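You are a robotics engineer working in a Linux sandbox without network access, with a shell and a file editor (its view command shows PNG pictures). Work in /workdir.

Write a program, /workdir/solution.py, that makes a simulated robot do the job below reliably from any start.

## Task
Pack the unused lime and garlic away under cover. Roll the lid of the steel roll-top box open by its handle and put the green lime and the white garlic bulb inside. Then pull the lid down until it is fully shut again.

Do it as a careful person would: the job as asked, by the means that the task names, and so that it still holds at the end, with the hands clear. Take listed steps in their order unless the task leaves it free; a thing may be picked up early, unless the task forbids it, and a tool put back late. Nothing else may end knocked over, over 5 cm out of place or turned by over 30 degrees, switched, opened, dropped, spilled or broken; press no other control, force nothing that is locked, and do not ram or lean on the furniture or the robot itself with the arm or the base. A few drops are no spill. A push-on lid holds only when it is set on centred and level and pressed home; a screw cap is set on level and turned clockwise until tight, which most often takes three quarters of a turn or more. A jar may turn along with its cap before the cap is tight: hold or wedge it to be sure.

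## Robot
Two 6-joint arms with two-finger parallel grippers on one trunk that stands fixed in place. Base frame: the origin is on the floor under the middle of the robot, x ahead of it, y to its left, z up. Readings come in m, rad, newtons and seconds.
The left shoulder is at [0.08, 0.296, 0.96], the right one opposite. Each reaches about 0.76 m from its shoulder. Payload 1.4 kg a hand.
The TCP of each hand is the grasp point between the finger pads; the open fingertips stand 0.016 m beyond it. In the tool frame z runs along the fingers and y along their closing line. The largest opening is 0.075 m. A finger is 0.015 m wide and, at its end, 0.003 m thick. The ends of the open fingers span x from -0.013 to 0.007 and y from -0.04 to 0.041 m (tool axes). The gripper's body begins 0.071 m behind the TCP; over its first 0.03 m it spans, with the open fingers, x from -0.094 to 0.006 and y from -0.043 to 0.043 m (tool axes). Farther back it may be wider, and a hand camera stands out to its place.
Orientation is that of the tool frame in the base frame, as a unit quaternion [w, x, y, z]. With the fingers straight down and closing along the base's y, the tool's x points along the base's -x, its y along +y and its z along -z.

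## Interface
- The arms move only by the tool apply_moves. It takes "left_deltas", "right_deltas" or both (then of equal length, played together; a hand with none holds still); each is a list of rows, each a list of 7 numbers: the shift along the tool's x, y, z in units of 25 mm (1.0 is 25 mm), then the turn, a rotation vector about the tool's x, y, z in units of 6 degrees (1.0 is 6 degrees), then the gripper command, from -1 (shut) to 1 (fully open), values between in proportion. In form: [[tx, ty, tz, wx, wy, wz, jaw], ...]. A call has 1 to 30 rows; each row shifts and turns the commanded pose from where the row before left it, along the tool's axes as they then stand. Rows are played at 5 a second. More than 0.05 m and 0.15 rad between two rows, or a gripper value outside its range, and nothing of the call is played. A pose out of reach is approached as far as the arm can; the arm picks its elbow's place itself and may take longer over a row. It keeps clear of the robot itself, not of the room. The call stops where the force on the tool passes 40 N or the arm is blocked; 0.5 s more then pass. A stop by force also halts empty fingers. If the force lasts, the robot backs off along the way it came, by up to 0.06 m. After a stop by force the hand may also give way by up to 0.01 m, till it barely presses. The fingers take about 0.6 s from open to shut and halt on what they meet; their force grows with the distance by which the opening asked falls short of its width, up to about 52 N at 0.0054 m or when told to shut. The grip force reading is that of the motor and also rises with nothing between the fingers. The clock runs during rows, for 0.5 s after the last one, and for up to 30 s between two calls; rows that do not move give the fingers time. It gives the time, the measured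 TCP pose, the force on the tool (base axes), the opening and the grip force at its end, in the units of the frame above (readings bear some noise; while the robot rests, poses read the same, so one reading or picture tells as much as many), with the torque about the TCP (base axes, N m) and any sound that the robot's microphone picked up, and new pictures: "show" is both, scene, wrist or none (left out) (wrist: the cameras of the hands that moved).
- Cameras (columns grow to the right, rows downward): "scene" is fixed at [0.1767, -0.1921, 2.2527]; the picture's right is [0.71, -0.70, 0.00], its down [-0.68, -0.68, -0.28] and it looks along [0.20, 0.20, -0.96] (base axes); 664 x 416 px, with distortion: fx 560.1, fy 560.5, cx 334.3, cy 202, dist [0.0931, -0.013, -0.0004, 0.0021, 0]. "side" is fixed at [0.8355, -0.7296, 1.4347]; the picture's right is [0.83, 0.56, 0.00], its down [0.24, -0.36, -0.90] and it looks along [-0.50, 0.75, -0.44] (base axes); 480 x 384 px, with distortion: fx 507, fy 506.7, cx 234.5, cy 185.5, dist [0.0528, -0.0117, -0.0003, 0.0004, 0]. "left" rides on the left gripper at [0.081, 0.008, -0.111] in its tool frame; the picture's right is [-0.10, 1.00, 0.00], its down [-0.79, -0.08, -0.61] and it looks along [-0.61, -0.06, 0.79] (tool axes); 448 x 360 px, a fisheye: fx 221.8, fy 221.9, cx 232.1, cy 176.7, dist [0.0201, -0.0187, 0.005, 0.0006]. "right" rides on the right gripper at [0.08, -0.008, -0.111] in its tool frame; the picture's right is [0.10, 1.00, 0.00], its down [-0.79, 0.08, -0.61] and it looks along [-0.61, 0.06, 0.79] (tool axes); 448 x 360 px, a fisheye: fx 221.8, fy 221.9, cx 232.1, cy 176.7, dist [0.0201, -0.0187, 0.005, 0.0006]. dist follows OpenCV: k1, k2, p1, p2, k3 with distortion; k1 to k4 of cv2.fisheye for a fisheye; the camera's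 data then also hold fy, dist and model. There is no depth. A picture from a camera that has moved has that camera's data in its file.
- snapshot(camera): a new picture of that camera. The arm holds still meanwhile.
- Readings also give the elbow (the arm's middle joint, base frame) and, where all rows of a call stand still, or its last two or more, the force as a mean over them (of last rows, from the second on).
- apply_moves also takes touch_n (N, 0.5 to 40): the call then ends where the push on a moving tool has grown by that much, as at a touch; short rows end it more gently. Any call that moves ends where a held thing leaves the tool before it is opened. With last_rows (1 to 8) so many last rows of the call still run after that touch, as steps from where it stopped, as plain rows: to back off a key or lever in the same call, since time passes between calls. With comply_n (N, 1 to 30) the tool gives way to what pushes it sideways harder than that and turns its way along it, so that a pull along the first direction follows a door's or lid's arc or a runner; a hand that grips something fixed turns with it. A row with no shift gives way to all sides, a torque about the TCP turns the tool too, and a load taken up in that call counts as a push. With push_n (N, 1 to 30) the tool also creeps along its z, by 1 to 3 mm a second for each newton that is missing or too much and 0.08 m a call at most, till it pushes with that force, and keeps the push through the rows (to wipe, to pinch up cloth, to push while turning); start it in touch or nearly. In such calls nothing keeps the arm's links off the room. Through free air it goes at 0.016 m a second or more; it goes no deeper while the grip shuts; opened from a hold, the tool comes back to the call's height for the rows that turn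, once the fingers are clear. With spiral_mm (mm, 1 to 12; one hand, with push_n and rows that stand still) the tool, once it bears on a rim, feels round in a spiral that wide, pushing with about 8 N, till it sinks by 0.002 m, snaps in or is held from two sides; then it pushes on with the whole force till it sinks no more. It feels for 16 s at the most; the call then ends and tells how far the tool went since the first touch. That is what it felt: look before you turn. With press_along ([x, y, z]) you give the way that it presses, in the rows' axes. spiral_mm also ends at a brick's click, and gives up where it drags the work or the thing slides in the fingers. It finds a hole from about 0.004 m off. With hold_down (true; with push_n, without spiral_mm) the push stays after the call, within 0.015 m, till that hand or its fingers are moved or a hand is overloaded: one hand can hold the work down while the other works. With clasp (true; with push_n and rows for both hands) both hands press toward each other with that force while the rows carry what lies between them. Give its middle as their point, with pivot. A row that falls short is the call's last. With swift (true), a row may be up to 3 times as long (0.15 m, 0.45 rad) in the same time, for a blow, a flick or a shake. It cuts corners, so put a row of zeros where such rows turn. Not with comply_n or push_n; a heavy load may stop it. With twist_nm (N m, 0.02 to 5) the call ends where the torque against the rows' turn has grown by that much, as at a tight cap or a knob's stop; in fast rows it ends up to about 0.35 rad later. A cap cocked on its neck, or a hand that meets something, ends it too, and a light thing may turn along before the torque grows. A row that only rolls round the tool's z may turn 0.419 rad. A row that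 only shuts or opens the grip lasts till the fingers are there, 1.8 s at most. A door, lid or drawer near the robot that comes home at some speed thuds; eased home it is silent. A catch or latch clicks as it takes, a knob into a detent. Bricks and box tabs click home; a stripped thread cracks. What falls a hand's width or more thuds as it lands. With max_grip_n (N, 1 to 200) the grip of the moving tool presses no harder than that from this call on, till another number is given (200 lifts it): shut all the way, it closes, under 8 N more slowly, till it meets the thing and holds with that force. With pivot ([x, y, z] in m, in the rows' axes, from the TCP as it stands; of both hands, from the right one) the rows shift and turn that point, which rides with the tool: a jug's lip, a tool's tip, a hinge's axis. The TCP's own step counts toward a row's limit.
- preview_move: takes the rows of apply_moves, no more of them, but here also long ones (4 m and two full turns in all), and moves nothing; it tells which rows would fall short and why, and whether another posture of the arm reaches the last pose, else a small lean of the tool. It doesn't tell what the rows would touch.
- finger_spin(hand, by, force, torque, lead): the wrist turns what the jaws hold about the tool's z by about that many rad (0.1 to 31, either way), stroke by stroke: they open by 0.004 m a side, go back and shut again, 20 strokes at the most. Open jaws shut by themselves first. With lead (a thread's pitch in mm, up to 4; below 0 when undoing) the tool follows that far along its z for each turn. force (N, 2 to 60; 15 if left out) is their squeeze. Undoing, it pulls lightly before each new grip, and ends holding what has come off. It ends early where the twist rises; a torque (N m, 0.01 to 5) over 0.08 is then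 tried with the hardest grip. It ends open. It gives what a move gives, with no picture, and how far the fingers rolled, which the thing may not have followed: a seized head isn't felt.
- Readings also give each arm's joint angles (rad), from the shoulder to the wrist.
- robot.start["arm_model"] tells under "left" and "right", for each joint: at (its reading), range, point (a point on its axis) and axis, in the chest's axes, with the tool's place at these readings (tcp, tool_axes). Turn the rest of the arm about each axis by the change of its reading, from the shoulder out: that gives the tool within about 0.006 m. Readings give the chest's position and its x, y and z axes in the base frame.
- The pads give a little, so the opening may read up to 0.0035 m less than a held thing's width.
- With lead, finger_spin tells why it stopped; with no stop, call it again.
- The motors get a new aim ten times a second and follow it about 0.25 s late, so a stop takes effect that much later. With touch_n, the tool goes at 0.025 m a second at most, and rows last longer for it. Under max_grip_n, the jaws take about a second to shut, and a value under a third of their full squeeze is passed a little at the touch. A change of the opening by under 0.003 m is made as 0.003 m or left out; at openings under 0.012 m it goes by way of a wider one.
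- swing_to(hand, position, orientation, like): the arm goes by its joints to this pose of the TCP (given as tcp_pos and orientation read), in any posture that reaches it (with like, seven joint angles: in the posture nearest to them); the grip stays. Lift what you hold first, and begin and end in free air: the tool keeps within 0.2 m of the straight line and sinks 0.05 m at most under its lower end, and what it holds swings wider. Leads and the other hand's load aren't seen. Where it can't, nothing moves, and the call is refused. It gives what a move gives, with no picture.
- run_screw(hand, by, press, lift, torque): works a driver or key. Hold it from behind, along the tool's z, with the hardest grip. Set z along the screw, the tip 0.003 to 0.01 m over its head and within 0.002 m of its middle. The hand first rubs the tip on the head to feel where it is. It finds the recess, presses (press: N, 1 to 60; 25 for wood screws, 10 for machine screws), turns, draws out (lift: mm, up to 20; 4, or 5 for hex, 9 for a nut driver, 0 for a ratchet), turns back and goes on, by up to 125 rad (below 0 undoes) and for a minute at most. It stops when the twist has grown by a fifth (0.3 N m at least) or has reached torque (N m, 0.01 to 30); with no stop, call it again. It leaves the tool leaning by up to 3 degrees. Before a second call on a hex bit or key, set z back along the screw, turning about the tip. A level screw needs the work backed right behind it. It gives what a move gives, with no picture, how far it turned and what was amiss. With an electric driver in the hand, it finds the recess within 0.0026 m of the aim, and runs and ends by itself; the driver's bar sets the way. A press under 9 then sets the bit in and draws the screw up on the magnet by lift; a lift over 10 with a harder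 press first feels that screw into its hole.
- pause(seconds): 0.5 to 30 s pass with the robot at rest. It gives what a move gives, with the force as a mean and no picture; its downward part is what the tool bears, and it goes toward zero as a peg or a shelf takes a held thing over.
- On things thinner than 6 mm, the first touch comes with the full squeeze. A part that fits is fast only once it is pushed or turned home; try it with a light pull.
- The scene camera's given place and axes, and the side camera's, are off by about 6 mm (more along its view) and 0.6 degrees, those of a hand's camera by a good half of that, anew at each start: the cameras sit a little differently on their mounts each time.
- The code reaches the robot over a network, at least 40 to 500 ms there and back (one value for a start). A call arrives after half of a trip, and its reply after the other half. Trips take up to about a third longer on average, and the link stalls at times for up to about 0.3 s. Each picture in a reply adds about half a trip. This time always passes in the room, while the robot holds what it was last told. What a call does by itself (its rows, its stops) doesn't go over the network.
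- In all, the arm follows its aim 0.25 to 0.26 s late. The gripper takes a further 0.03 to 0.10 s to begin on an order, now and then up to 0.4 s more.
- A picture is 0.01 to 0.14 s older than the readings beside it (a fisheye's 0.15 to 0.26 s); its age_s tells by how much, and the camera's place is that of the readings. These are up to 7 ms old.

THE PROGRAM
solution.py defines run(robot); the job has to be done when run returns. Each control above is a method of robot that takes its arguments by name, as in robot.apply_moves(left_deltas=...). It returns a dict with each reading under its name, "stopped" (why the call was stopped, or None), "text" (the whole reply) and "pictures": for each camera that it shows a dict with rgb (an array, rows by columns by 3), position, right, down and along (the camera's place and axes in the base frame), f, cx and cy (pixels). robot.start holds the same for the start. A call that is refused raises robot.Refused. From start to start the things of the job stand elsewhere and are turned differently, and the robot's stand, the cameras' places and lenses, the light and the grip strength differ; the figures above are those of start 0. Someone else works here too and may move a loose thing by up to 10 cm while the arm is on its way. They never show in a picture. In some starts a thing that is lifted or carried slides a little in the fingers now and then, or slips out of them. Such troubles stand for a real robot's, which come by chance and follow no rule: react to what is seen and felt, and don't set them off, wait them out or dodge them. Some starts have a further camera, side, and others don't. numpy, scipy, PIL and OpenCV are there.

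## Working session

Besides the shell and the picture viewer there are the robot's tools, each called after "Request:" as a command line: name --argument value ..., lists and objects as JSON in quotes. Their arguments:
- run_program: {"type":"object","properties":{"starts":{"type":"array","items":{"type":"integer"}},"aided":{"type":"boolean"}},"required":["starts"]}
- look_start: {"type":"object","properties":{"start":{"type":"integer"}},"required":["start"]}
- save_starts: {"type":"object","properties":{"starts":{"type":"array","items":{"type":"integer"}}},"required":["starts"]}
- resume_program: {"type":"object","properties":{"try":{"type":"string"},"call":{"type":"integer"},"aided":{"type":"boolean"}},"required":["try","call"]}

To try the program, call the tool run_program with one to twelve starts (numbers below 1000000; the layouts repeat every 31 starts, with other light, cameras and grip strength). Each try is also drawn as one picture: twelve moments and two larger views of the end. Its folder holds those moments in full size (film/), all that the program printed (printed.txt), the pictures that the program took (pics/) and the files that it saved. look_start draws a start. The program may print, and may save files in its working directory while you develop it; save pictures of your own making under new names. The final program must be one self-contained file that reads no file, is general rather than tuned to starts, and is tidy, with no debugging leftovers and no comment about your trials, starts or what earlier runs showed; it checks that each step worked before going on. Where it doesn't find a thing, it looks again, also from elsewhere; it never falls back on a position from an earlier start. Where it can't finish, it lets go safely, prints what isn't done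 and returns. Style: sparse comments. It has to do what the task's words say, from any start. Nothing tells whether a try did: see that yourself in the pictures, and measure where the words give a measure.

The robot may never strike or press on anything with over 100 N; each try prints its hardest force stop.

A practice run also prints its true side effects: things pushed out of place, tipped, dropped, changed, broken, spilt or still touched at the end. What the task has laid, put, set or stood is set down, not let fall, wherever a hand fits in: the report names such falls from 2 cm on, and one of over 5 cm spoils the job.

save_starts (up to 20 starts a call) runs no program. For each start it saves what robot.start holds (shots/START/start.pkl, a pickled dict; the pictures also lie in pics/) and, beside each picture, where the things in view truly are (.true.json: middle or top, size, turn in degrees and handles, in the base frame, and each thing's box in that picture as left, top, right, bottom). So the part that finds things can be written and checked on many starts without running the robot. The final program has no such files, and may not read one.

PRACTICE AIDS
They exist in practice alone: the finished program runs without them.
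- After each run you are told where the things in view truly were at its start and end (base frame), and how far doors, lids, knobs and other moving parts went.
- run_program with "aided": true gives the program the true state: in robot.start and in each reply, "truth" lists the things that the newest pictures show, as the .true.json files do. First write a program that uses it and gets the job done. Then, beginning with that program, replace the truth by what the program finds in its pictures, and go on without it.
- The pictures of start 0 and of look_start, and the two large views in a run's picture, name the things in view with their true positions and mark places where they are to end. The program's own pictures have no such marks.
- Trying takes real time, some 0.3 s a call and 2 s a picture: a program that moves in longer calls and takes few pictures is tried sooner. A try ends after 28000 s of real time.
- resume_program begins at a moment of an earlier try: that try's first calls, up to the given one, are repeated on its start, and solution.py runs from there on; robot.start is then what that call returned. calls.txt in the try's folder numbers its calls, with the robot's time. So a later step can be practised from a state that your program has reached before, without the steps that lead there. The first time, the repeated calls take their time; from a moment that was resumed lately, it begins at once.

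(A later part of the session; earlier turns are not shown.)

Request:
run_program --starts '[7321,18455,90210,123457,250001,333334,404040,515151,678901,777778,850003,999983]'

```text
start 7321: the program ran to its end; ended at 236 s after 140 calls; force stops 0; side effects: none; picture: runs/028_start7321/film.png
truly, at the start (base frame, m): steel roll-top box lid middle [0.565, -0.17, 1.026], turned to -0.0 degrees (shut 0.0, open 78.0); lime middle [0.451, 0.022, 0.933], turned -122.0 degrees; garlic bulb middle [0.38, -0.217, 0.936], turned -47.0 degrees; prep bowl middle [0.475, -0.47, 0.944], turned 90.0 degrees; teaspoon middle [0.595, -0.45, 0.917], turned 94.0 degrees; kitchen roll middle [0.65, 0.27, 1.025], turned 90.0 degrees; left pantry cupboard door middle [0.395, 0.173, 0.51], turned to 0.0 degrees (shut 0.0, open 108.0); top utensil unit drawer middle [0.591, -0.648, 0.779], slid to 0.0 (shut 0.0, open 0.47); steel roll-top box middle [0.631, -0.17, 1.002], turned -90.0 degrees; chopping board leaf middle [0.468, -0.769, 0.919], turned to -0.0 degrees (shut 180.0, open 0.0); right pantry cupboard door middle [0.395, -0.171, 0.51], turned to 0.0 degrees (shut 0.0, open 108.0)
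truly, at the end (base frame, m): steel roll-top box lid middle [0.571, -0.169, 1.026], turned to -0.0 degrees (shut 0.0, open 78.0); lime middle [0.597, -0.088, 0.943], turned -164.0 degrees; garlic bulb middle [0.596, -0.246, 0.946], turned -66.0 degrees; prep bowl middle [0.475, -0.47, 0.944], turned 90.0 degrees; teaspoon middle [0.595, -0.45, 0.917], turned 94.0 degrees; chopping board leaf middle [0.468, -0.769, 0.919], turned to -0.0 degrees (shut 180.0, open 0.0); kitchen roll middle [0.65, 0.27, 1.025], turned 90.0 degrees
truly, parts that move: steel roll-top box lid turns from 0 (shut) to 78 (open) degrees: -0 at the start, -0 to 63.7 on the way, -0 at the end; left pantry cupboard door turns from 0 (shut) to 108 (open) degrees: 0 at the start, 0 to 0 on the way, 0 at the end; top utensil unit drawer slides from 0 (shut) to 470 (open) mm: 0 at the start, 0 to 0 on the way, 0 at the end; chopping board leaf turns from 180 (shut) to 0 (open) degrees: -0 at the start, -0 to -0 on the way, -0 at the end; right pantry cupboard door turns from 0 (shut) to 108 (open) degrees: 0 at the start, 0 to 0 on the way, 0 at the end
The lime and the garlic are in the box and its lid is shut.

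start 18455: the program ran to its end; ended at 242 s after 140 calls; force stops 0; side effects: none; picture: runs/028_start18455/film.png
truly, at the start (base frame, m): steel roll-top box lid middle [0.565, -0.059, 1.026], turned to -0.0 degrees (shut 0.0, open 78.0); lime middle [0.435, 0.16, 0.933], turned -33.0 degrees; garlic bulb middle [0.409, -0.211, 0.936], turned -64.0 degrees; prep bowl middle [0.475, -0.37, 0.944], turned 90.0 degrees; teaspoon middle [0.595, -0.35, 0.917], turned 94.0 degrees; chopping board leaf middle [0.468, -0.669, 0.919], turned to -0.0 degrees (shut 180.0, open 0.0); top utensil unit drawer middle [0.591, -0.548, 0.779], slid to 0.0 (shut 0.0, open 0.47); left pantry cupboard door middle [0.395, 0.273, 0.51], turned to 0.0 degrees (shut 0.0, open 108.0); kitchen roll middle [0.65, 0.37, 1.025], turned 90.0 degrees; second utensil unit drawer middle [0.591, -0.548, 0.635], slid to 0.0 (shut 0.0, open 0.47)
truly, at the end (base frame, m): steel roll-top box lid middle [0.569, -0.058, 1.026], turned to -0.0 degrees (shut 0.0, open 78.0); lime middle [0.589, 0.015, 0.943], turned -18.0 degrees; bread bin top [0.644, -0.059, 0.92], turned -91.0 degrees; garlic bulb middle [0.603, -0.13, 0.946], turned -78.0 degrees; prep bowl middle [0.475, -0.37, 0.944], turned 90.0 degrees; chopping board leaf middle [0.468, -0.669, 0.919], turned to -0.0 degrees (shut 180.0, open 0.0); teaspoon middle [0.595, -0.35, 0.917], turned 94.0 degrees; kitchen roll middle [0.65, 0.37, 1.025], turned 90.0 degrees; top utensil unit drawer middle [0.591, -0.548, 0.779], slid to 0.0 (shut 0.0, open 0.47)
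truly, parts that move: steel roll-top box lid turns from 0 (shut) to 78 (open) degrees: -0 at the start, -0 to 63.6 on the way, -0 at the end; chopping board leaf turns from 180 (shut) to 0 (open) degrees: -0 at the start, -0 to -0 on the way, -0 at the end; top utensil unit drawer slides from 0 (shut) to 470 (open) mm: 0 at the start, 0 to 0 on the way, 0 at the end; left pantry cupboard door turns from 0 (shut) to 108 (open) degrees: 0 at the start, 0 to 0 on the way, 0 at the end; second utensil unit drawer slides from 0 (shut) to 470 (open) mm: 0 at the start, 0 to 0 on the way, 0 at the end; right pantry cupboard door turns from 0 (shut) to 108 (open) degrees: 0 at the start, 0 to 0 on the way, 0 at the end
The lime and the garlic are in the box and its lid is shut.

start 90210: the program ran to its end; ended at 265 s after 142 calls; force stops 0; side effects: none; picture: runs/028_start90210/film.png
truly, at the start (base frame, m): steel roll-top box lid middle [0.54, 0.047, 1.026], turned to -0.0 degrees (shut 0.0, open 78.0); lime middle [0.424, 0.18, 0.933], turned -107.0 degrees; garlic bulb middle [0.393, -0.181, 0.936], turned -43.0 degrees; prep bowl middle [0.475, -0.32, 0.944], turned 90.0 degrees; chopping board leaf middle [0.468, -0.619, 0.919], turned to -0.0 degrees (shut 180.0, open 0.0); teaspoon middle [0.595, -0.3, 0.917], turned 94.0 degrees; top utensil unit drawer middle [0.591, -0.498, 0.779], slid to 0.0 (shut 0.0, open 0.47); left pantry cupboard door middle [0.395, 0.323, 0.51], turned to 0.0 degrees (shut 0.0, open 108.0); steel roll-top box middle [0.606, 0.047, 1.002], turned -90.0 degrees; second utensil unit drawer middle [0.591, -0.498, 0.635], slid to 0.0 (shut 0.0, open 0.47); kitchen roll middle [0.65, 0.42, 1.025],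 turned 90.0 degrees; folding chopping board middle [0.644, -0.617, 0.919], turned 90.0 degrees
truly, at the end (base frame, m): steel roll-top box lid middle [0.547, 0.047, 1.026], turned to -0.0 degrees (shut 0.0, open 78.0); lime middle [0.586, 0.111, 0.943], turned -98.0 degrees; garlic bulb middle [0.577, -0.024, 0.946], turned -66.0 degrees; prep bowl middle [0.475, -0.32, 0.944], turned 90.0 degrees; chopping board leaf middle [0.468, -0.619, 0.919], turned to -0.0 degrees (shut 180.0, open 0.0); kitchen roll middle [0.65, 0.42, 1.025], turned 90.0 degrees; teaspoon middle [0.595, -0.3, 0.917], turned 94.0 degrees; top utensil unit drawer middle [0.591, -0.498, 0.779], slid to 0.0 (shut 0.0, open 0.47); folding chopping board middle [0.644, -0.617, 0.919], turned 90.0 degrees
truly, parts that move: steel roll-top box lid turns from 0 (shut) to 78 (open) degrees: -0 at the start, -0 to 63.6 on the way, -0 at the end; chopping board leaf turns from 180 (shut) to 0 (open) degrees: -0 at the start, -0 to -0 on the way, -0 at the end; top utensil unit drawer slides from 0 (shut) to 470 (open) mm: 0 at the start, 0 to 0 on the way, 0 at the end; left pantry cupboard door turns from 0 (shut) to 108 (open) degrees: 0 at the start, 0 to 0 on the way, 0 at the end; second utensil unit drawer slides from 0 (shut) to 470 (open) mm: 0 at the start, 0 to 0 on the way, 0 at the end; right pantry cupboard door turns from 0 (shut) to 108 (open) degrees: 0 at the start, 0 to 0 on the way, 0 at the end
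The lime and the garlic are in the box and its lid is shut.

start 123457: the program ran to its end; ended at 271 s after 141 calls; force stops 0; side effects: none; picture: runs/028_start123457/film.png
truly, at the start (base frame, m): steel roll-top box lid middle [0.515, 0.022, 1.026], turned to -0.0 degrees (shut 0.0, open 78.0); lime middle [0.377, 0.158, 0.933], turned -23.0 degrees; garlic bulb middle [0.352, -0.169, 0.936], turned 10.0 degrees; prep bowl middle [0.425, -0.37, 0.944], turned 90.0 degrees; chopping board leaf middle [0.418, -0.669, 0.919], turned to -0.0 degrees (shut 180.0, open 0.0); kitchen roll middle [0.6, 0.37, 1.025], turned 90.0 degrees; teaspoon middle [0.545, -0.35, 0.917], turned 94.0 degrees; top utensil unit drawer middle [0.541, -0.548, 0.779], slid to 0.0 (shut 0.0, open 0.47); steel roll-top box middle [0.581, 0.022, 1.002], turned -90.0 degrees; folding chopping board middle [0.594, -0.667, 0.919], turned 90.0 degrees
truly, at the end (base frame, m): steel roll-top box lid middle [0.518, 0.022, 1.026], turned to -0.0 degrees (shut 0.0, open 78.0); lime middle [0.542, 0.088, 0.943], turned 1.0 degrees; garlic bulb middle [0.547, -0.045, 0.946], turned -15.0 degrees; prep bowl middle [0.425, -0.37, 0.944], turned 90.0 degrees; chopping board leaf middle [0.418, -0.669, 0.919], turned to -0.0 degrees (shut 180.0, open 0.0); teaspoon middle [0.545, -0.35, 0.917], turned 94.0 degrees; kitchen roll middle [0.6, 0.37, 1.025], turned 90.0 degrees; top utensil unit drawer middle [0.541, -0.548, 0.779], slid to 0.0 (shut 0.0, open 0.47); folding chopping board middle [0.594, -0.667, 0.919], turned 90.0 degrees
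truly, parts that move: steel roll-top box lid turns from 0 (shut) to 78 (open) degrees: -0 at the start, -0 to 63.4 on the way, -0 at the end; chopping board leaf turns from 180 (shut) to 0 (open) degrees: -0 at the start, -0 to -0 on the way, -0 at the end; top utensil unit drawer slides from 0 (shut) to 470 (open) mm: 0 at the start, 0 to 0 on the way, 0 at the end; right pantry cupboard door turns from 0 (shut) to 108 (open) degrees: 0 at the start, 0 to 0 on the way, 0 at the end; salt mill head turns from 0 (shut) to 360 (open) degrees: 0 at the start, 0 to 0 on the way, 0 at the end; left pantry cupboard door turns from 0 (shut) to 108 (open) degrees: 0 at the start, 0 to 0 on the way, 0 at the end
The lime and the garlic are in the box and its lid is shut.

start 250001: the program ran to its end; ended at 283 s after 135 calls; force stops 0; side effects: none; picture: runs/028_start250001/film.png
truly, at the start (base frame, m): steel roll-top box lid middle [0.565, -0.033, 1.026], turned to -0.0 degrees (shut 0.0, open 78.0); lime middle [0.406, 0.127, 0.933], turned 38.0 degrees; garlic bulb middle [0.397, -0.167, 0.936], turned 65.0 degrees; prep bowl middle [0.475, -0.37, 0.944], turned 90.0 degrees; teaspoon middle [0.595, -0.35, 0.917], turned 94.0 degrees; chopping board leaf middle [0.468, -0.669, 0.919], turned to -0.0 degrees (shut 180.0, open 0.0); top utensil unit drawer middle [0.591, -0.548, 0.779], slid to 0.0 (shut 0.0, open 0.47); left pantry cupboard door middle [0.395, 0.273, 0.51], turned to 0.0 degrees (shut 0.0, open 108.0); kitchen roll middle [0.65, 0.37, 1.025], turned 90.0 degrees; second utensil unit drawer middle [0.591, -0.548, 0.635], slid to 0.0 (shut 0.0, open 0.47)
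truly, at the end (base frame, m): steel roll-top box lid middle [0.569, -0.032, 1.026], turned to -0.0 degrees (shut 0.0, open 78.0); lime middle [0.59, 0.037, 0.943], turned 36.0 degrees; bread bin top [0.644, -0.034, 0.92], turned -91.0 degrees; garlic bulb middle [0.591, -0.103, 0.946], turned 41.0 degrees; prep bowl middle [0.475, -0.37, 0.944], turned 90.0 degrees; chopping board leaf middle [0.468, -0.669, 0.919], turned to -0.0 degrees (shut 180.0, open 0.0); teaspoon middle [0.595, -0.35, 0.917], turned 94.0 degrees; kitchen roll middle [0.65, 0.37, 1.025], turned 90.0 degrees
truly, parts that move: steel roll-top box lid turns from 0 (shut) to 78 (open) degrees: -0 at the start, -0 to 63.4 on the way, -0 at the end; chopping board leaf turns from 180 (shut) to 0 (open) degrees: -0 at the start, -0 to -0 on the way, -0 at the end; top utensil unit drawer slides from 0 (shut) to 470 (open) mm: 0 at the start, 0 to 0 on the way, 0 at the end; left pantry cupboard door turns from 0 (shut) to 108 (open) degrees: 0 at the start, 0 to 0 on the way, 0 at the end; second utensil unit drawer slides from 0 (shut) to 470 (open) mm: 0 at the start, 0 to 0 on the way, 0 at the end; right pantry cupboard door turns from 0 (shut) to 108 (open) degrees: 0 at the start, 0 to 0 on the way, 0 at the end
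The lime and the garlic are in the box and its lid is shut.

start 333334: the program ran to its end; ended at 244 s after 140 calls; force stops 0; side effects: none; picture: runs/028_start333334/film.png
truly, at the start (base frame, m): steel roll-top box lid middle [0.515, -0.055, 1.026], turned to -0.0 degrees (shut 0.0, open 78.0); lime middle [0.433, 0.205, 0.933], turned -153.0 degrees; garlic bulb middle [0.398, -0.113, 0.936], turned 177.0 degrees; prep bowl middle [0.425, -0.37, 0.944], turned 90.0 degrees; chopping board leaf middle [0.418, -0.669, 0.919], turned to -0.0 degrees (shut 180.0, open 0.0); kitchen roll middle [0.6, 0.37, 1.025], turned 90.0 degrees; teaspoon middle [0.545, -0.35, 0.917], turned 94.0 degrees; top utensil unit drawer middle [0.541, -0.548, 0.779], slid to 0.0 (shut 0.0, open 0.47); folding chopping board middle [0.594, -0.667, 0.919], turned 90.0 degrees
truly, at the end (base frame, m): steel roll-top box lid middle [0.52, -0.054, 1.026], turned to -0.0 degrees (shut 0.0, open 78.0); lime middle [0.542, 0.009, 0.943], turned -143.0 degrees; bread bin top [0.595, -0.056, 0.92], turned -91.0 degrees; garlic bulb middle [0.542, -0.124, 0.946], turned 145.0 degrees; prep bowl middle [0.425, -0.37, 0.944], turned 90.0 degrees; chopping board leaf middle [0.418, -0.669, 0.919], turned to -0.0 degrees (shut 180.0, open 0.0); teaspoon middle [0.545, -0.35, 0.917], turned 94.0 degrees; kitchen roll middle [0.6, 0.37, 1.025], turned 90.0 degrees; top utensil unit drawer middle [0.541, -0.548, 0.779], slid to 0.0 (shut 0.0, open 0.47); folding chopping board middle [0.594, -0.667, 0.919], turned 90.0 degrees
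truly, parts that move: steel roll-top box lid turns from 0 (shut) to 78 (open) degrees: -0 at the start, -0 to 63.4 on the way, -0 at the end; chopping board leaf turns from 180 (shut) to 0 (open) degrees: -0 at the start, -0 to -0 on the way, -0 at the end; top utensil unit drawer slides from 0 (shut) to 470 (open) mm: 0 at the start, 0 to 0 on the way, 0 at the end; right pantry cupboard door turns from 0 (shut) to 108 (open) degrees: 0 at the start, 0 to 0 on the way, 0 at the end; left pantry cupboard door turns from 0 (shut) to 108 (open) degrees: 0 at the start, 0 to 0 on the way, 0 at the end
The lime and the garlic are in the box and its lid is shut.

start 404040: the program ran to its end; ended at 270 s after 140 calls; force stops 0; side effects: none; picture: runs/028_start404040/film.png
truly, at the start (base frame, m): steel roll-top box lid middle [0.565, -0.033, 1.026], turned to -0.0 degrees (shut 0.0, open 78.0); lime middle [0.406, 0.127, 0.933], turned 38.0 degrees; garlic bulb middle [0.397, -0.167, 0.936], turned 65.0 degrees; prep bowl middle [0.475, -0.37, 0.944], turned 90.0 degrees; teaspoon middle [0.595, -0.35, 0.917], turned 94.0 degrees; chopping board leaf middle [0.468, -0.669, 0.919], turned to -0.0 degrees (shut 180.0, open 0.0); top utensil unit drawer middle [0.591, -0.548, 0.779], slid to 0.0 (shut 0.0, open 0.47); left pantry cupboard door middle [0.395, 0.273, 0.51], turned to 0.0 degrees (shut 0.0, open 108.0); kitchen roll middle [0.65, 0.37, 1.025], turned 90.0 degrees; second utensil unit drawer middle [0.591, -0.548, 0.635], slid to 0.0 (shut 0.0, open 0.47)
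truly, at the end (base frame, m): steel roll-top box lid middle [0.57, -0.032, 1.026], turned to -0.0 degrees (shut 0.0, open 78.0); lime middle [0.586, 0.038, 0.943], turned -16.0 degrees; garlic bulb middle [0.586, -0.104, 0.946], turned 43.0 degrees; prep bowl middle [0.475, -0.37, 0.944], turned 90.0 degrees; chopping board leaf middle [0.468, -0.669, 0.919], turned to -0.0 degrees (shut 180.0, open 0.0); teaspoon middle [0.595, -0.35, 0.917], turned 94.0 degrees; kitchen roll middle [0.65, 0.37, 1.025], turned 90.0 degrees; top utensil unit drawer middle [0.591, -0.548, 0.779], slid to 0.0 (shut 0.0, open 0.47)
truly, parts that move: steel roll-top box lid turns from 0 (shut) to 78 (open) degrees: -0 at the start, -0 to 63.3 on the way, -0 at the end; chopping board leaf turns from 180 (shut) to 0 (open) degrees: -0 at the start, -0 to -0 on the way, -0 at the end; top utensil unit drawer slides from 0 (shut) to 470 (open) mm: 0 at the start, 0 to 0 on the way, 0 at the end; left pantry cupboard door turns from 0 (shut) to 108 (open) degrees: 0 at the start, 0 to 0 on the way, 0 at the end; second utensil unit drawer slides from 0 (shut) to 470 (open) mm: 0 at the start, 0 to 0 on the way, 0 at the end; right pantry cupboard door turns from 0 (shut) to 108 (open) degrees: 0 at the start, 0 to 0 on the way, 0 at the end
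The lime and the garlic are in the box and its lid is shut.

start 515151: the program ran to its end; ended at 285 s after 133 calls; force stops 0; side effects: none; picture: runs/028_start515151/film.png
truly, at the start (base frame, m): steel roll-top box lid middle [0.515, -0.073, 1.026], turned to -0.0 degrees (shut 0.0, open 78.0); lime middle [0.334, 0.168, 0.933], turned 115.0 degrees; garlic bulb middle [0.371, -0.205, 0.936], turned 155.0 degrees; prep bowl middle [0.425, -0.37, 0.944], turned 90.0 degrees; chopping board leaf middle [0.418, -0.669, 0.919], turned to -0.0 degrees (shut 180.0, open 0.0); kitchen roll middle [0.6, 0.37, 1.025], turned 90.0 degrees; teaspoon middle [0.545, -0.35, 0.917], turned 94.0 degrees; top utensil unit drawer middle [0.541, -0.548, 0.779], slid to 0.0 (shut 0.0, open 0.47); folding chopping board middle [0.594, -0.667, 0.919], turned 90.0 degrees
truly, at the end (base frame, m): steel roll-top box lid middle [0.519, -0.072, 1.026], turned to -0.0 degrees (shut 0.0, open 78.0); lime middle [0.532, -0.002, 0.943], turned 153.0 degrees; bread bin top [0.594, -0.073, 0.92], turned -91.0 degrees; garlic bulb middle [0.543, -0.147, 0.946], turned 137.0 degrees; prep bowl middle [0.425, -0.37, 0.944], turned 90.0 degrees; chopping board leaf middle [0.418, -0.669, 0.919], turned to -0.0 degrees (shut 180.0, open 0.0); teaspoon middle [0.545, -0.35, 0.917], turned 94.0 degrees; kitchen roll middle [0.6, 0.37, 1.025], turned 90.0 degrees; top utensil unit drawer middle [0.541, -0.548, 0.779], slid to 0.0 (shut 0.0, open 0.47); folding chopping board middle [0.594, -0.667, 0.919], turned 90.0 degrees
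truly, parts that move: steel roll-top box lid turns from 0 (shut) to 78 (open) degrees: -0 at the start, -0 to 63.2 on the way, -0 at the end; chopping board leaf turns from 180 (shut) to 0 (open) degrees: -0 at the start, -0 to -0 on the way, -0 at the end; top utensil unit drawer slides from 0 (shut) to 470 (open) mm: 0 at the start, 0 to 0 on the way, 0 at the end; right pantry cupboard door turns from 0 (shut) to 108 (open) degrees: 0 at the start, 0 to 0 on the way, 0 at the end; left pantry cupboard door turns from 0 (shut) to 108 (open) degrees: 0 at the start, 0 to 0 on the way, 0 at the end
The lime and the garlic are in the box and its lid is shut.

start 678901: the program ran to its end; ended at 256 s after 137 calls; force stops 0; side effects: none; picture: runs/028_start678901/film.png
truly, at the start (base frame, m): steel roll-top box lid middle [0.565, -0.022, 1.026], turned to -0.0 degrees (shut 0.0, open 78.0); lime middle [0.507, 0.244, 0.933], turned -28.0 degrees; garlic bulb middle [0.393, -0.155, 0.936], turned 42.0 degrees; prep bowl middle [0.475, -0.32, 0.944], turned 90.0 degrees; teaspoon middle [0.595, -0.3, 0.917], turned 94.0 degrees; left pantry cupboard door middle [0.395, 0.323, 0.51], turned to 0.0 degrees (shut 0.0, open 108.0); top utensil unit drawer middle [0.591, -0.498, 0.779], slid to 0.0 (shut 0.0, open 0.47); chopping board leaf middle [0.468, -0.619, 0.919], turned to -0.0 degrees (shut 180.0, open 0.0); kitchen roll middle [0.65, 0.42, 1.025], turned 90.0 degrees; steel roll-top box middle [0.631, -0.022, 1.002], turned -90.0 degrees; right pantry cupboard door middle [0.395, -0.021, 0.51], turned to 0.0 degrees (shut 0.0, open 108.0)
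truly, at the end (base frame, m): steel roll-top box lid middle [0.568, -0.021, 1.026], turned to -0.0 degrees (shut 0.0, open 78.0); lime middle [0.59, 0.062, 0.943], turned -16.0 degrees; bread bin top [0.644, -0.022, 0.92], turned -91.0 degrees; garlic bulb middle [0.582, -0.095, 0.946], turned 18.0 degrees; prep bowl middle [0.475, -0.32, 0.944], turned 90.0 degrees; chopping board leaf middle [0.468, -0.619, 0.919], turned to -0.0 degrees (shut 180.0, open 0.0); kitchen roll middle [0.65, 0.42, 1.025], turned 90.0 degrees; teaspoon middle [0.595, -0.3, 0.917], turned 94.0 degrees; folding chopping board middle [0.644, -0.617, 0.919], turned 90.0 degrees; top utensil unit drawer middle [0.591, -0.498, 0.779], slid to 0.0 (shut 0.0, open 0.47)
truly, parts that move: steel roll-top box lid turns from 0 (shut) to 78 (open) degrees: -0 at the start, -0 to 63.2 on the way, -0 at the end; left pantry cupboard door turns from 0 (shut) to 108 (open) degrees: 0 at the start, 0 to 0 on the way, 0 at the end; top utensil unit drawer slides from 0 (shut) to 470 (open) mm: 0 at the start, 0 to 0 on the way, 0 at the end; chopping board leaf turns from 180 (shut) to 0 (open) degrees: -0 at the start, -0 to -0 on the way, -0 at the end; right pantry cupboard door turns from 0 (shut) to 108 (open) degrees: 0 at the start, 0 to 0 on the way, 0 at the end
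The lime and the garlic are in the box and its lid is shut.

start 777778: the program ran to its end; ended at 264 s after 138 calls; force stops 0; side effects: none; picture: runs/028_start777778/film.png
truly, at the start (base frame, m): steel roll-top box lid middle [0.565, -0.036, 1.026], turned to -0.0 degrees (shut 0.0, open 78.0); lime middle [0.432, 0.102, 0.933], turned -167.0 degrees; garlic bulb middle [0.389, -0.105, 0.936], turned 32.0 degrees; prep bowl middle [0.475, -0.37, 0.944], turned 90.0 degrees; teaspoon middle [0.595, -0.35, 0.917], turned 94.0 degrees; left pantry cupboard door middle [0.395, 0.273, 0.51], turned to 0.0 degrees (shut 0.0, open 108.0); kitchen roll middle [0.65, 0.37, 1.025], turned 90.0 degrees; right pantry cupboard door middle [0.395, -0.071, 0.51], turned to 0.0 degrees (shut 0.0, open 108.0); steel roll-top box middle [0.631, -0.036, 1.002], turned -90.0 degrees; top utensil unit drawer middle [0.591, -0.548, 0.779], slid to 0.0 (shut 0.0, open 0.47)
truly, at the end (base frame, m): steel roll-top box lid middle [0.569, -0.036, 1.026], turned to -0.0 degrees (shut 0.0, open 78.0); lime middle [0.591, 0.03, 0.943], turned -146.0 degrees; bread bin top [0.644, -0.037, 0.92], turned -91.0 degrees; garlic bulb middle [0.6, -0.109, 0.946], turned -2.0 degrees; prep bowl middle [0.475, -0.37, 0.944], turned 90.0 degrees; chopping board leaf middle [0.468, -0.669, 0.919], turned to -0.0 degrees (shut 180.0, open 0.0); teaspoon middle [0.595, -0.35, 0.917], turned 94.0 degrees; kitchen roll middle [0.65, 0.37, 1.025], turned 90.0 degrees
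truly, parts that move: steel roll-top box lid turns from 0 (shut) to 78 (open) degrees: -0 at the start, -0 to 63.3 on the way, -0 at the end; left pantry cupboard door turns from 0 (shut) to 108 (open) degrees: 0 at the start, 0 to 0 on the way, 0 at the end; right pantry cupboard door turns from 0 (shut) to 108 (open) degrees: 0 at the start, 0 to 0 on the way, 0 at the end; top utensil unit drawer slides from 0 (shut) to 470 (open) mm: 0 at the start, 0 to 0 on the way, 0 at the end; chopping board leaf turns from 180 (shut) to 0 (open) degrees: -0 at the start, -0 to -0 on the way, -0 at the end
The lime and the garlic are in the box and its lid is shut.

start 850003: the program ran to its end; ended at 269 s after 145 calls; force stops 0; side effects: none; picture: runs/028_start850003/film.png
truly, at the start (base frame, m): steel roll-top box lid middle [0.565, -0.017, 1.026], turned to -0.0 degrees (shut 0.0, open 78.0); lime middle [0.446, 0.166, 0.933], turned 59.0 degrees; garlic bulb middle [0.414, -0.143, 0.936], turned 152.0 degrees; prep bowl middle [0.475, -0.37, 0.944], turned 90.0 degrees; teaspoon middle [0.595, -0.35, 0.917], turned 94.0 degrees; left pantry cupboard door middle [0.395, 0.273, 0.51], turned to 0.0 degrees (shut 0.0, open 108.0); kitchen roll middle [0.65, 0.37, 1.025], turned 90.0 degrees; right pantry cupboard door middle [0.395, -0.071, 0.51], turned to 0.0 degrees (shut 0.0, open 108.0); top utensil unit drawer middle [0.591, -0.548, 0.779], slid to 0.0 (shut 0.0, open 0.47); steel roll-top box middle [0.631, -0.017, 1.002], turned -90.0 degrees
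truly, at the end (base frame, m): steel roll-top box lid middle [0.569, -0.016, 1.026], turned to -0.0 degrees (shut 0.0, open 78.0); lime middle [0.596, 0.054, 0.943], turned 78.0 degrees; bread bin top [0.644, -0.017, 0.92], turned -91.0 degrees; garlic bulb middle [0.596, -0.084, 0.946], turned 127.0 degrees; prep bowl middle [0.475, -0.37, 0.944], turned 90.0 degrees; chopping board leaf middle [0.468, -0.669, 0.919], turned to -0.0 degrees (shut 180.0, open 0.0); teaspoon middle [0.595, -0.35, 0.917], turned 94.0 degrees; kitchen roll middle [0.65, 0.37, 1.025], turned 90.0 degrees; top utensil unit drawer middle [0.591, -0.548, 0.779], slid to 0.0 (shut 0.0, open 0.47)
truly, parts that move: steel roll-top box lid turns from 0 (shut) to 78 (open) degrees: -0 at the start, -0 to 63.4 on the way, -0 at the end; left pantry cupboard door turns from 0 (shut) to 108 (open) degrees: 0 at the start, 0 to 0 on the way, 0 at the end; right pantry cupboard door turns from 0 (shut) to 108 (open) degrees: 0 at the start, 0 to 0 on the way, 0 at the end; top utensil unit drawer slides from 0 (shut) to 470 (open) mm: 0 at the start, 0 to 0 on the way, 0 at the end; chopping board leaf turns from 180 (shut) to 0 (open) degrees: -0 at the start, -0 to -0 on the way, -0 at the end
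The lime and the garlic are in the box and its lid is shut.

start 999983: the program ran to its end; ended at 256 s after 137 calls; force stops 0; side effects: none; picture: runs/028_start999983/film.png
truly, at the start (base frame, m): steel roll-top box lid middle [0.565, -0.057, 1.026], turned to -0.0 degrees (shut 0.0, open 78.0); lime middle [0.519, 0.186, 0.933], turned -108.0 degrees; garlic bulb middle [0.384, -0.182, 0.936], turned 51.0 degrees; prep bowl middle [0.475, -0.37, 0.944], turned 90.0 degrees; teaspoon middle [0.595, -0.35, 0.917], turned 94.0 degrees; chopping board leaf middle [0.468, -0.669, 0.919], turned to -0.0 degrees (shut 180.0, open 0.0); top utensil unit drawer middle [0.591, -0.548, 0.779], slid to 0.0 (shut 0.0, open 0.47); left pantry cupboard door middle [0.395, 0.273, 0.51], turned to 0.0 degrees (shut 0.0, open 108.0); kitchen roll middle [0.65, 0.37, 1.025], turned 90.0 degrees; second utensil unit drawer middle [0.591, -0.548, 0.635], slid to 0.0 (shut 0.0, open 0.47)
truly, at the end (base frame, m): steel roll-top box lid middle [0.568, -0.056, 1.026], turned to -0.0 degrees (shut 0.0, open 78.0); lime middle [0.595, 0.014, 0.943], turned -35.0 degrees; bread bin top [0.644, -0.057, 0.92], turned -91.0 degrees; garlic bulb middle [0.593, -0.126, 0.946], turned 30.0 degrees; prep bowl middle [0.475, -0.37, 0.944], turned 90.0 degrees; chopping board leaf middle [0.468, -0.669, 0.919], turned to -0.0 degrees (shut 180.0, open 0.0); teaspoon middle [0.595, -0.35, 0.917], turned 94.0 degrees; kitchen roll middle [0.65, 0.37, 1.025], turned 90.0 degrees
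truly, parts that move: steel roll-top box lid turns from 0 (shut) to 78 (open) degrees: -0 at the start, -0 to 63.2 on the way, -0 at the end; chopping board leaf turns from 180 (shut) to 0 (open) degrees: -0 at the start, -0 to -0 on the way, -0 at the end; top utensil unit drawer slides from 0 (shut) to 470 (open) mm: 0 at the start, 0 to 0 on the way, 0 at the end; left pantry cupboard door turns from 0 (shut) to 108 (open) degrees: 0 at the start, 0 to 0 on the way, 0 at the end; second utensil unit drawer slides from 0 (shut) to 470 (open) mm: 0 at the start, 0 to 0 on the way, 0 at the end; right pantry cupboard door turns from 0 (shut) to 108 (open) degrees: 0 at the start, 0 to 0 on the way, 0 at the end
The lime and the garlic are in the box and its lid is shut.
```

```bash
cd /workdir; for d in runs/02[5-8]_*; do cmp -s solution.py $d/solution.py || echo "differs $d"; done; ls -d runs/02[5-8]_* | wc -l; cat runs/02[5-8]_*/printed.txt | sort | uniq -c; grep -nE 'open\(|pickle|truth|imwrite|debug|FAULT|import ' solution.py; grep -n '#' solution.py
```

```text
43
     43 The lime and the garlic are in the box and its lid is shut.
6:import contextlib
7:import copy
9:import cv2
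10:import numpy as np
11:from scipy.optimize import least_squares
12:from scipy.spatial.transform import Rotation
930:    def roll_open(self):
962:            self.roll_open()
99:# Pictures
261:# The box
407:# The lime and the garlic
516:# The arms
707:# The job
724:    # Looking
804:    # Moving through free air
845:    # The lid
975:    # The lime and the garlic
```

View /workdir/runs/028_start999983/film.png

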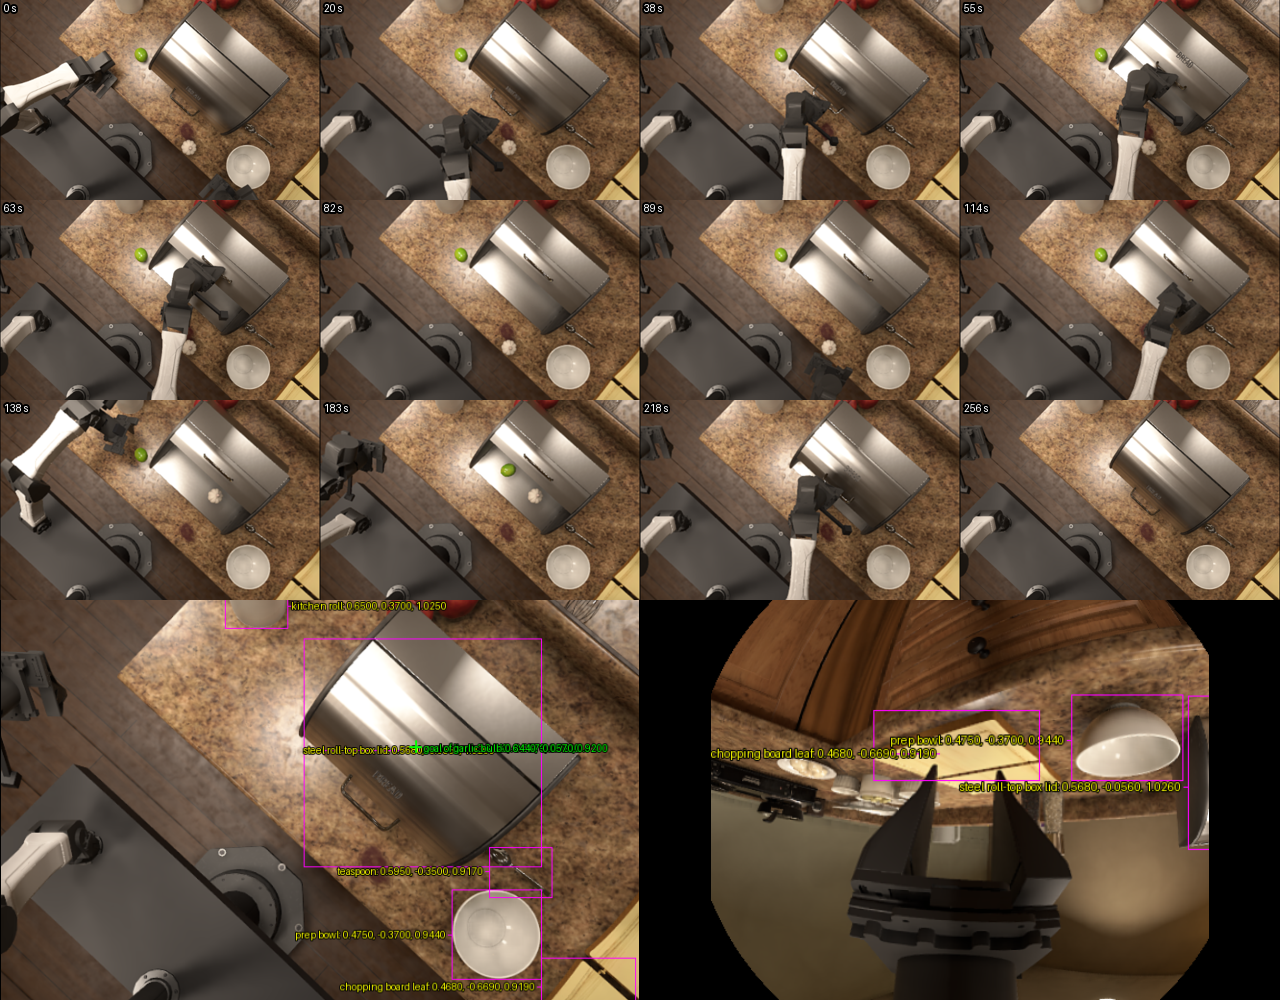

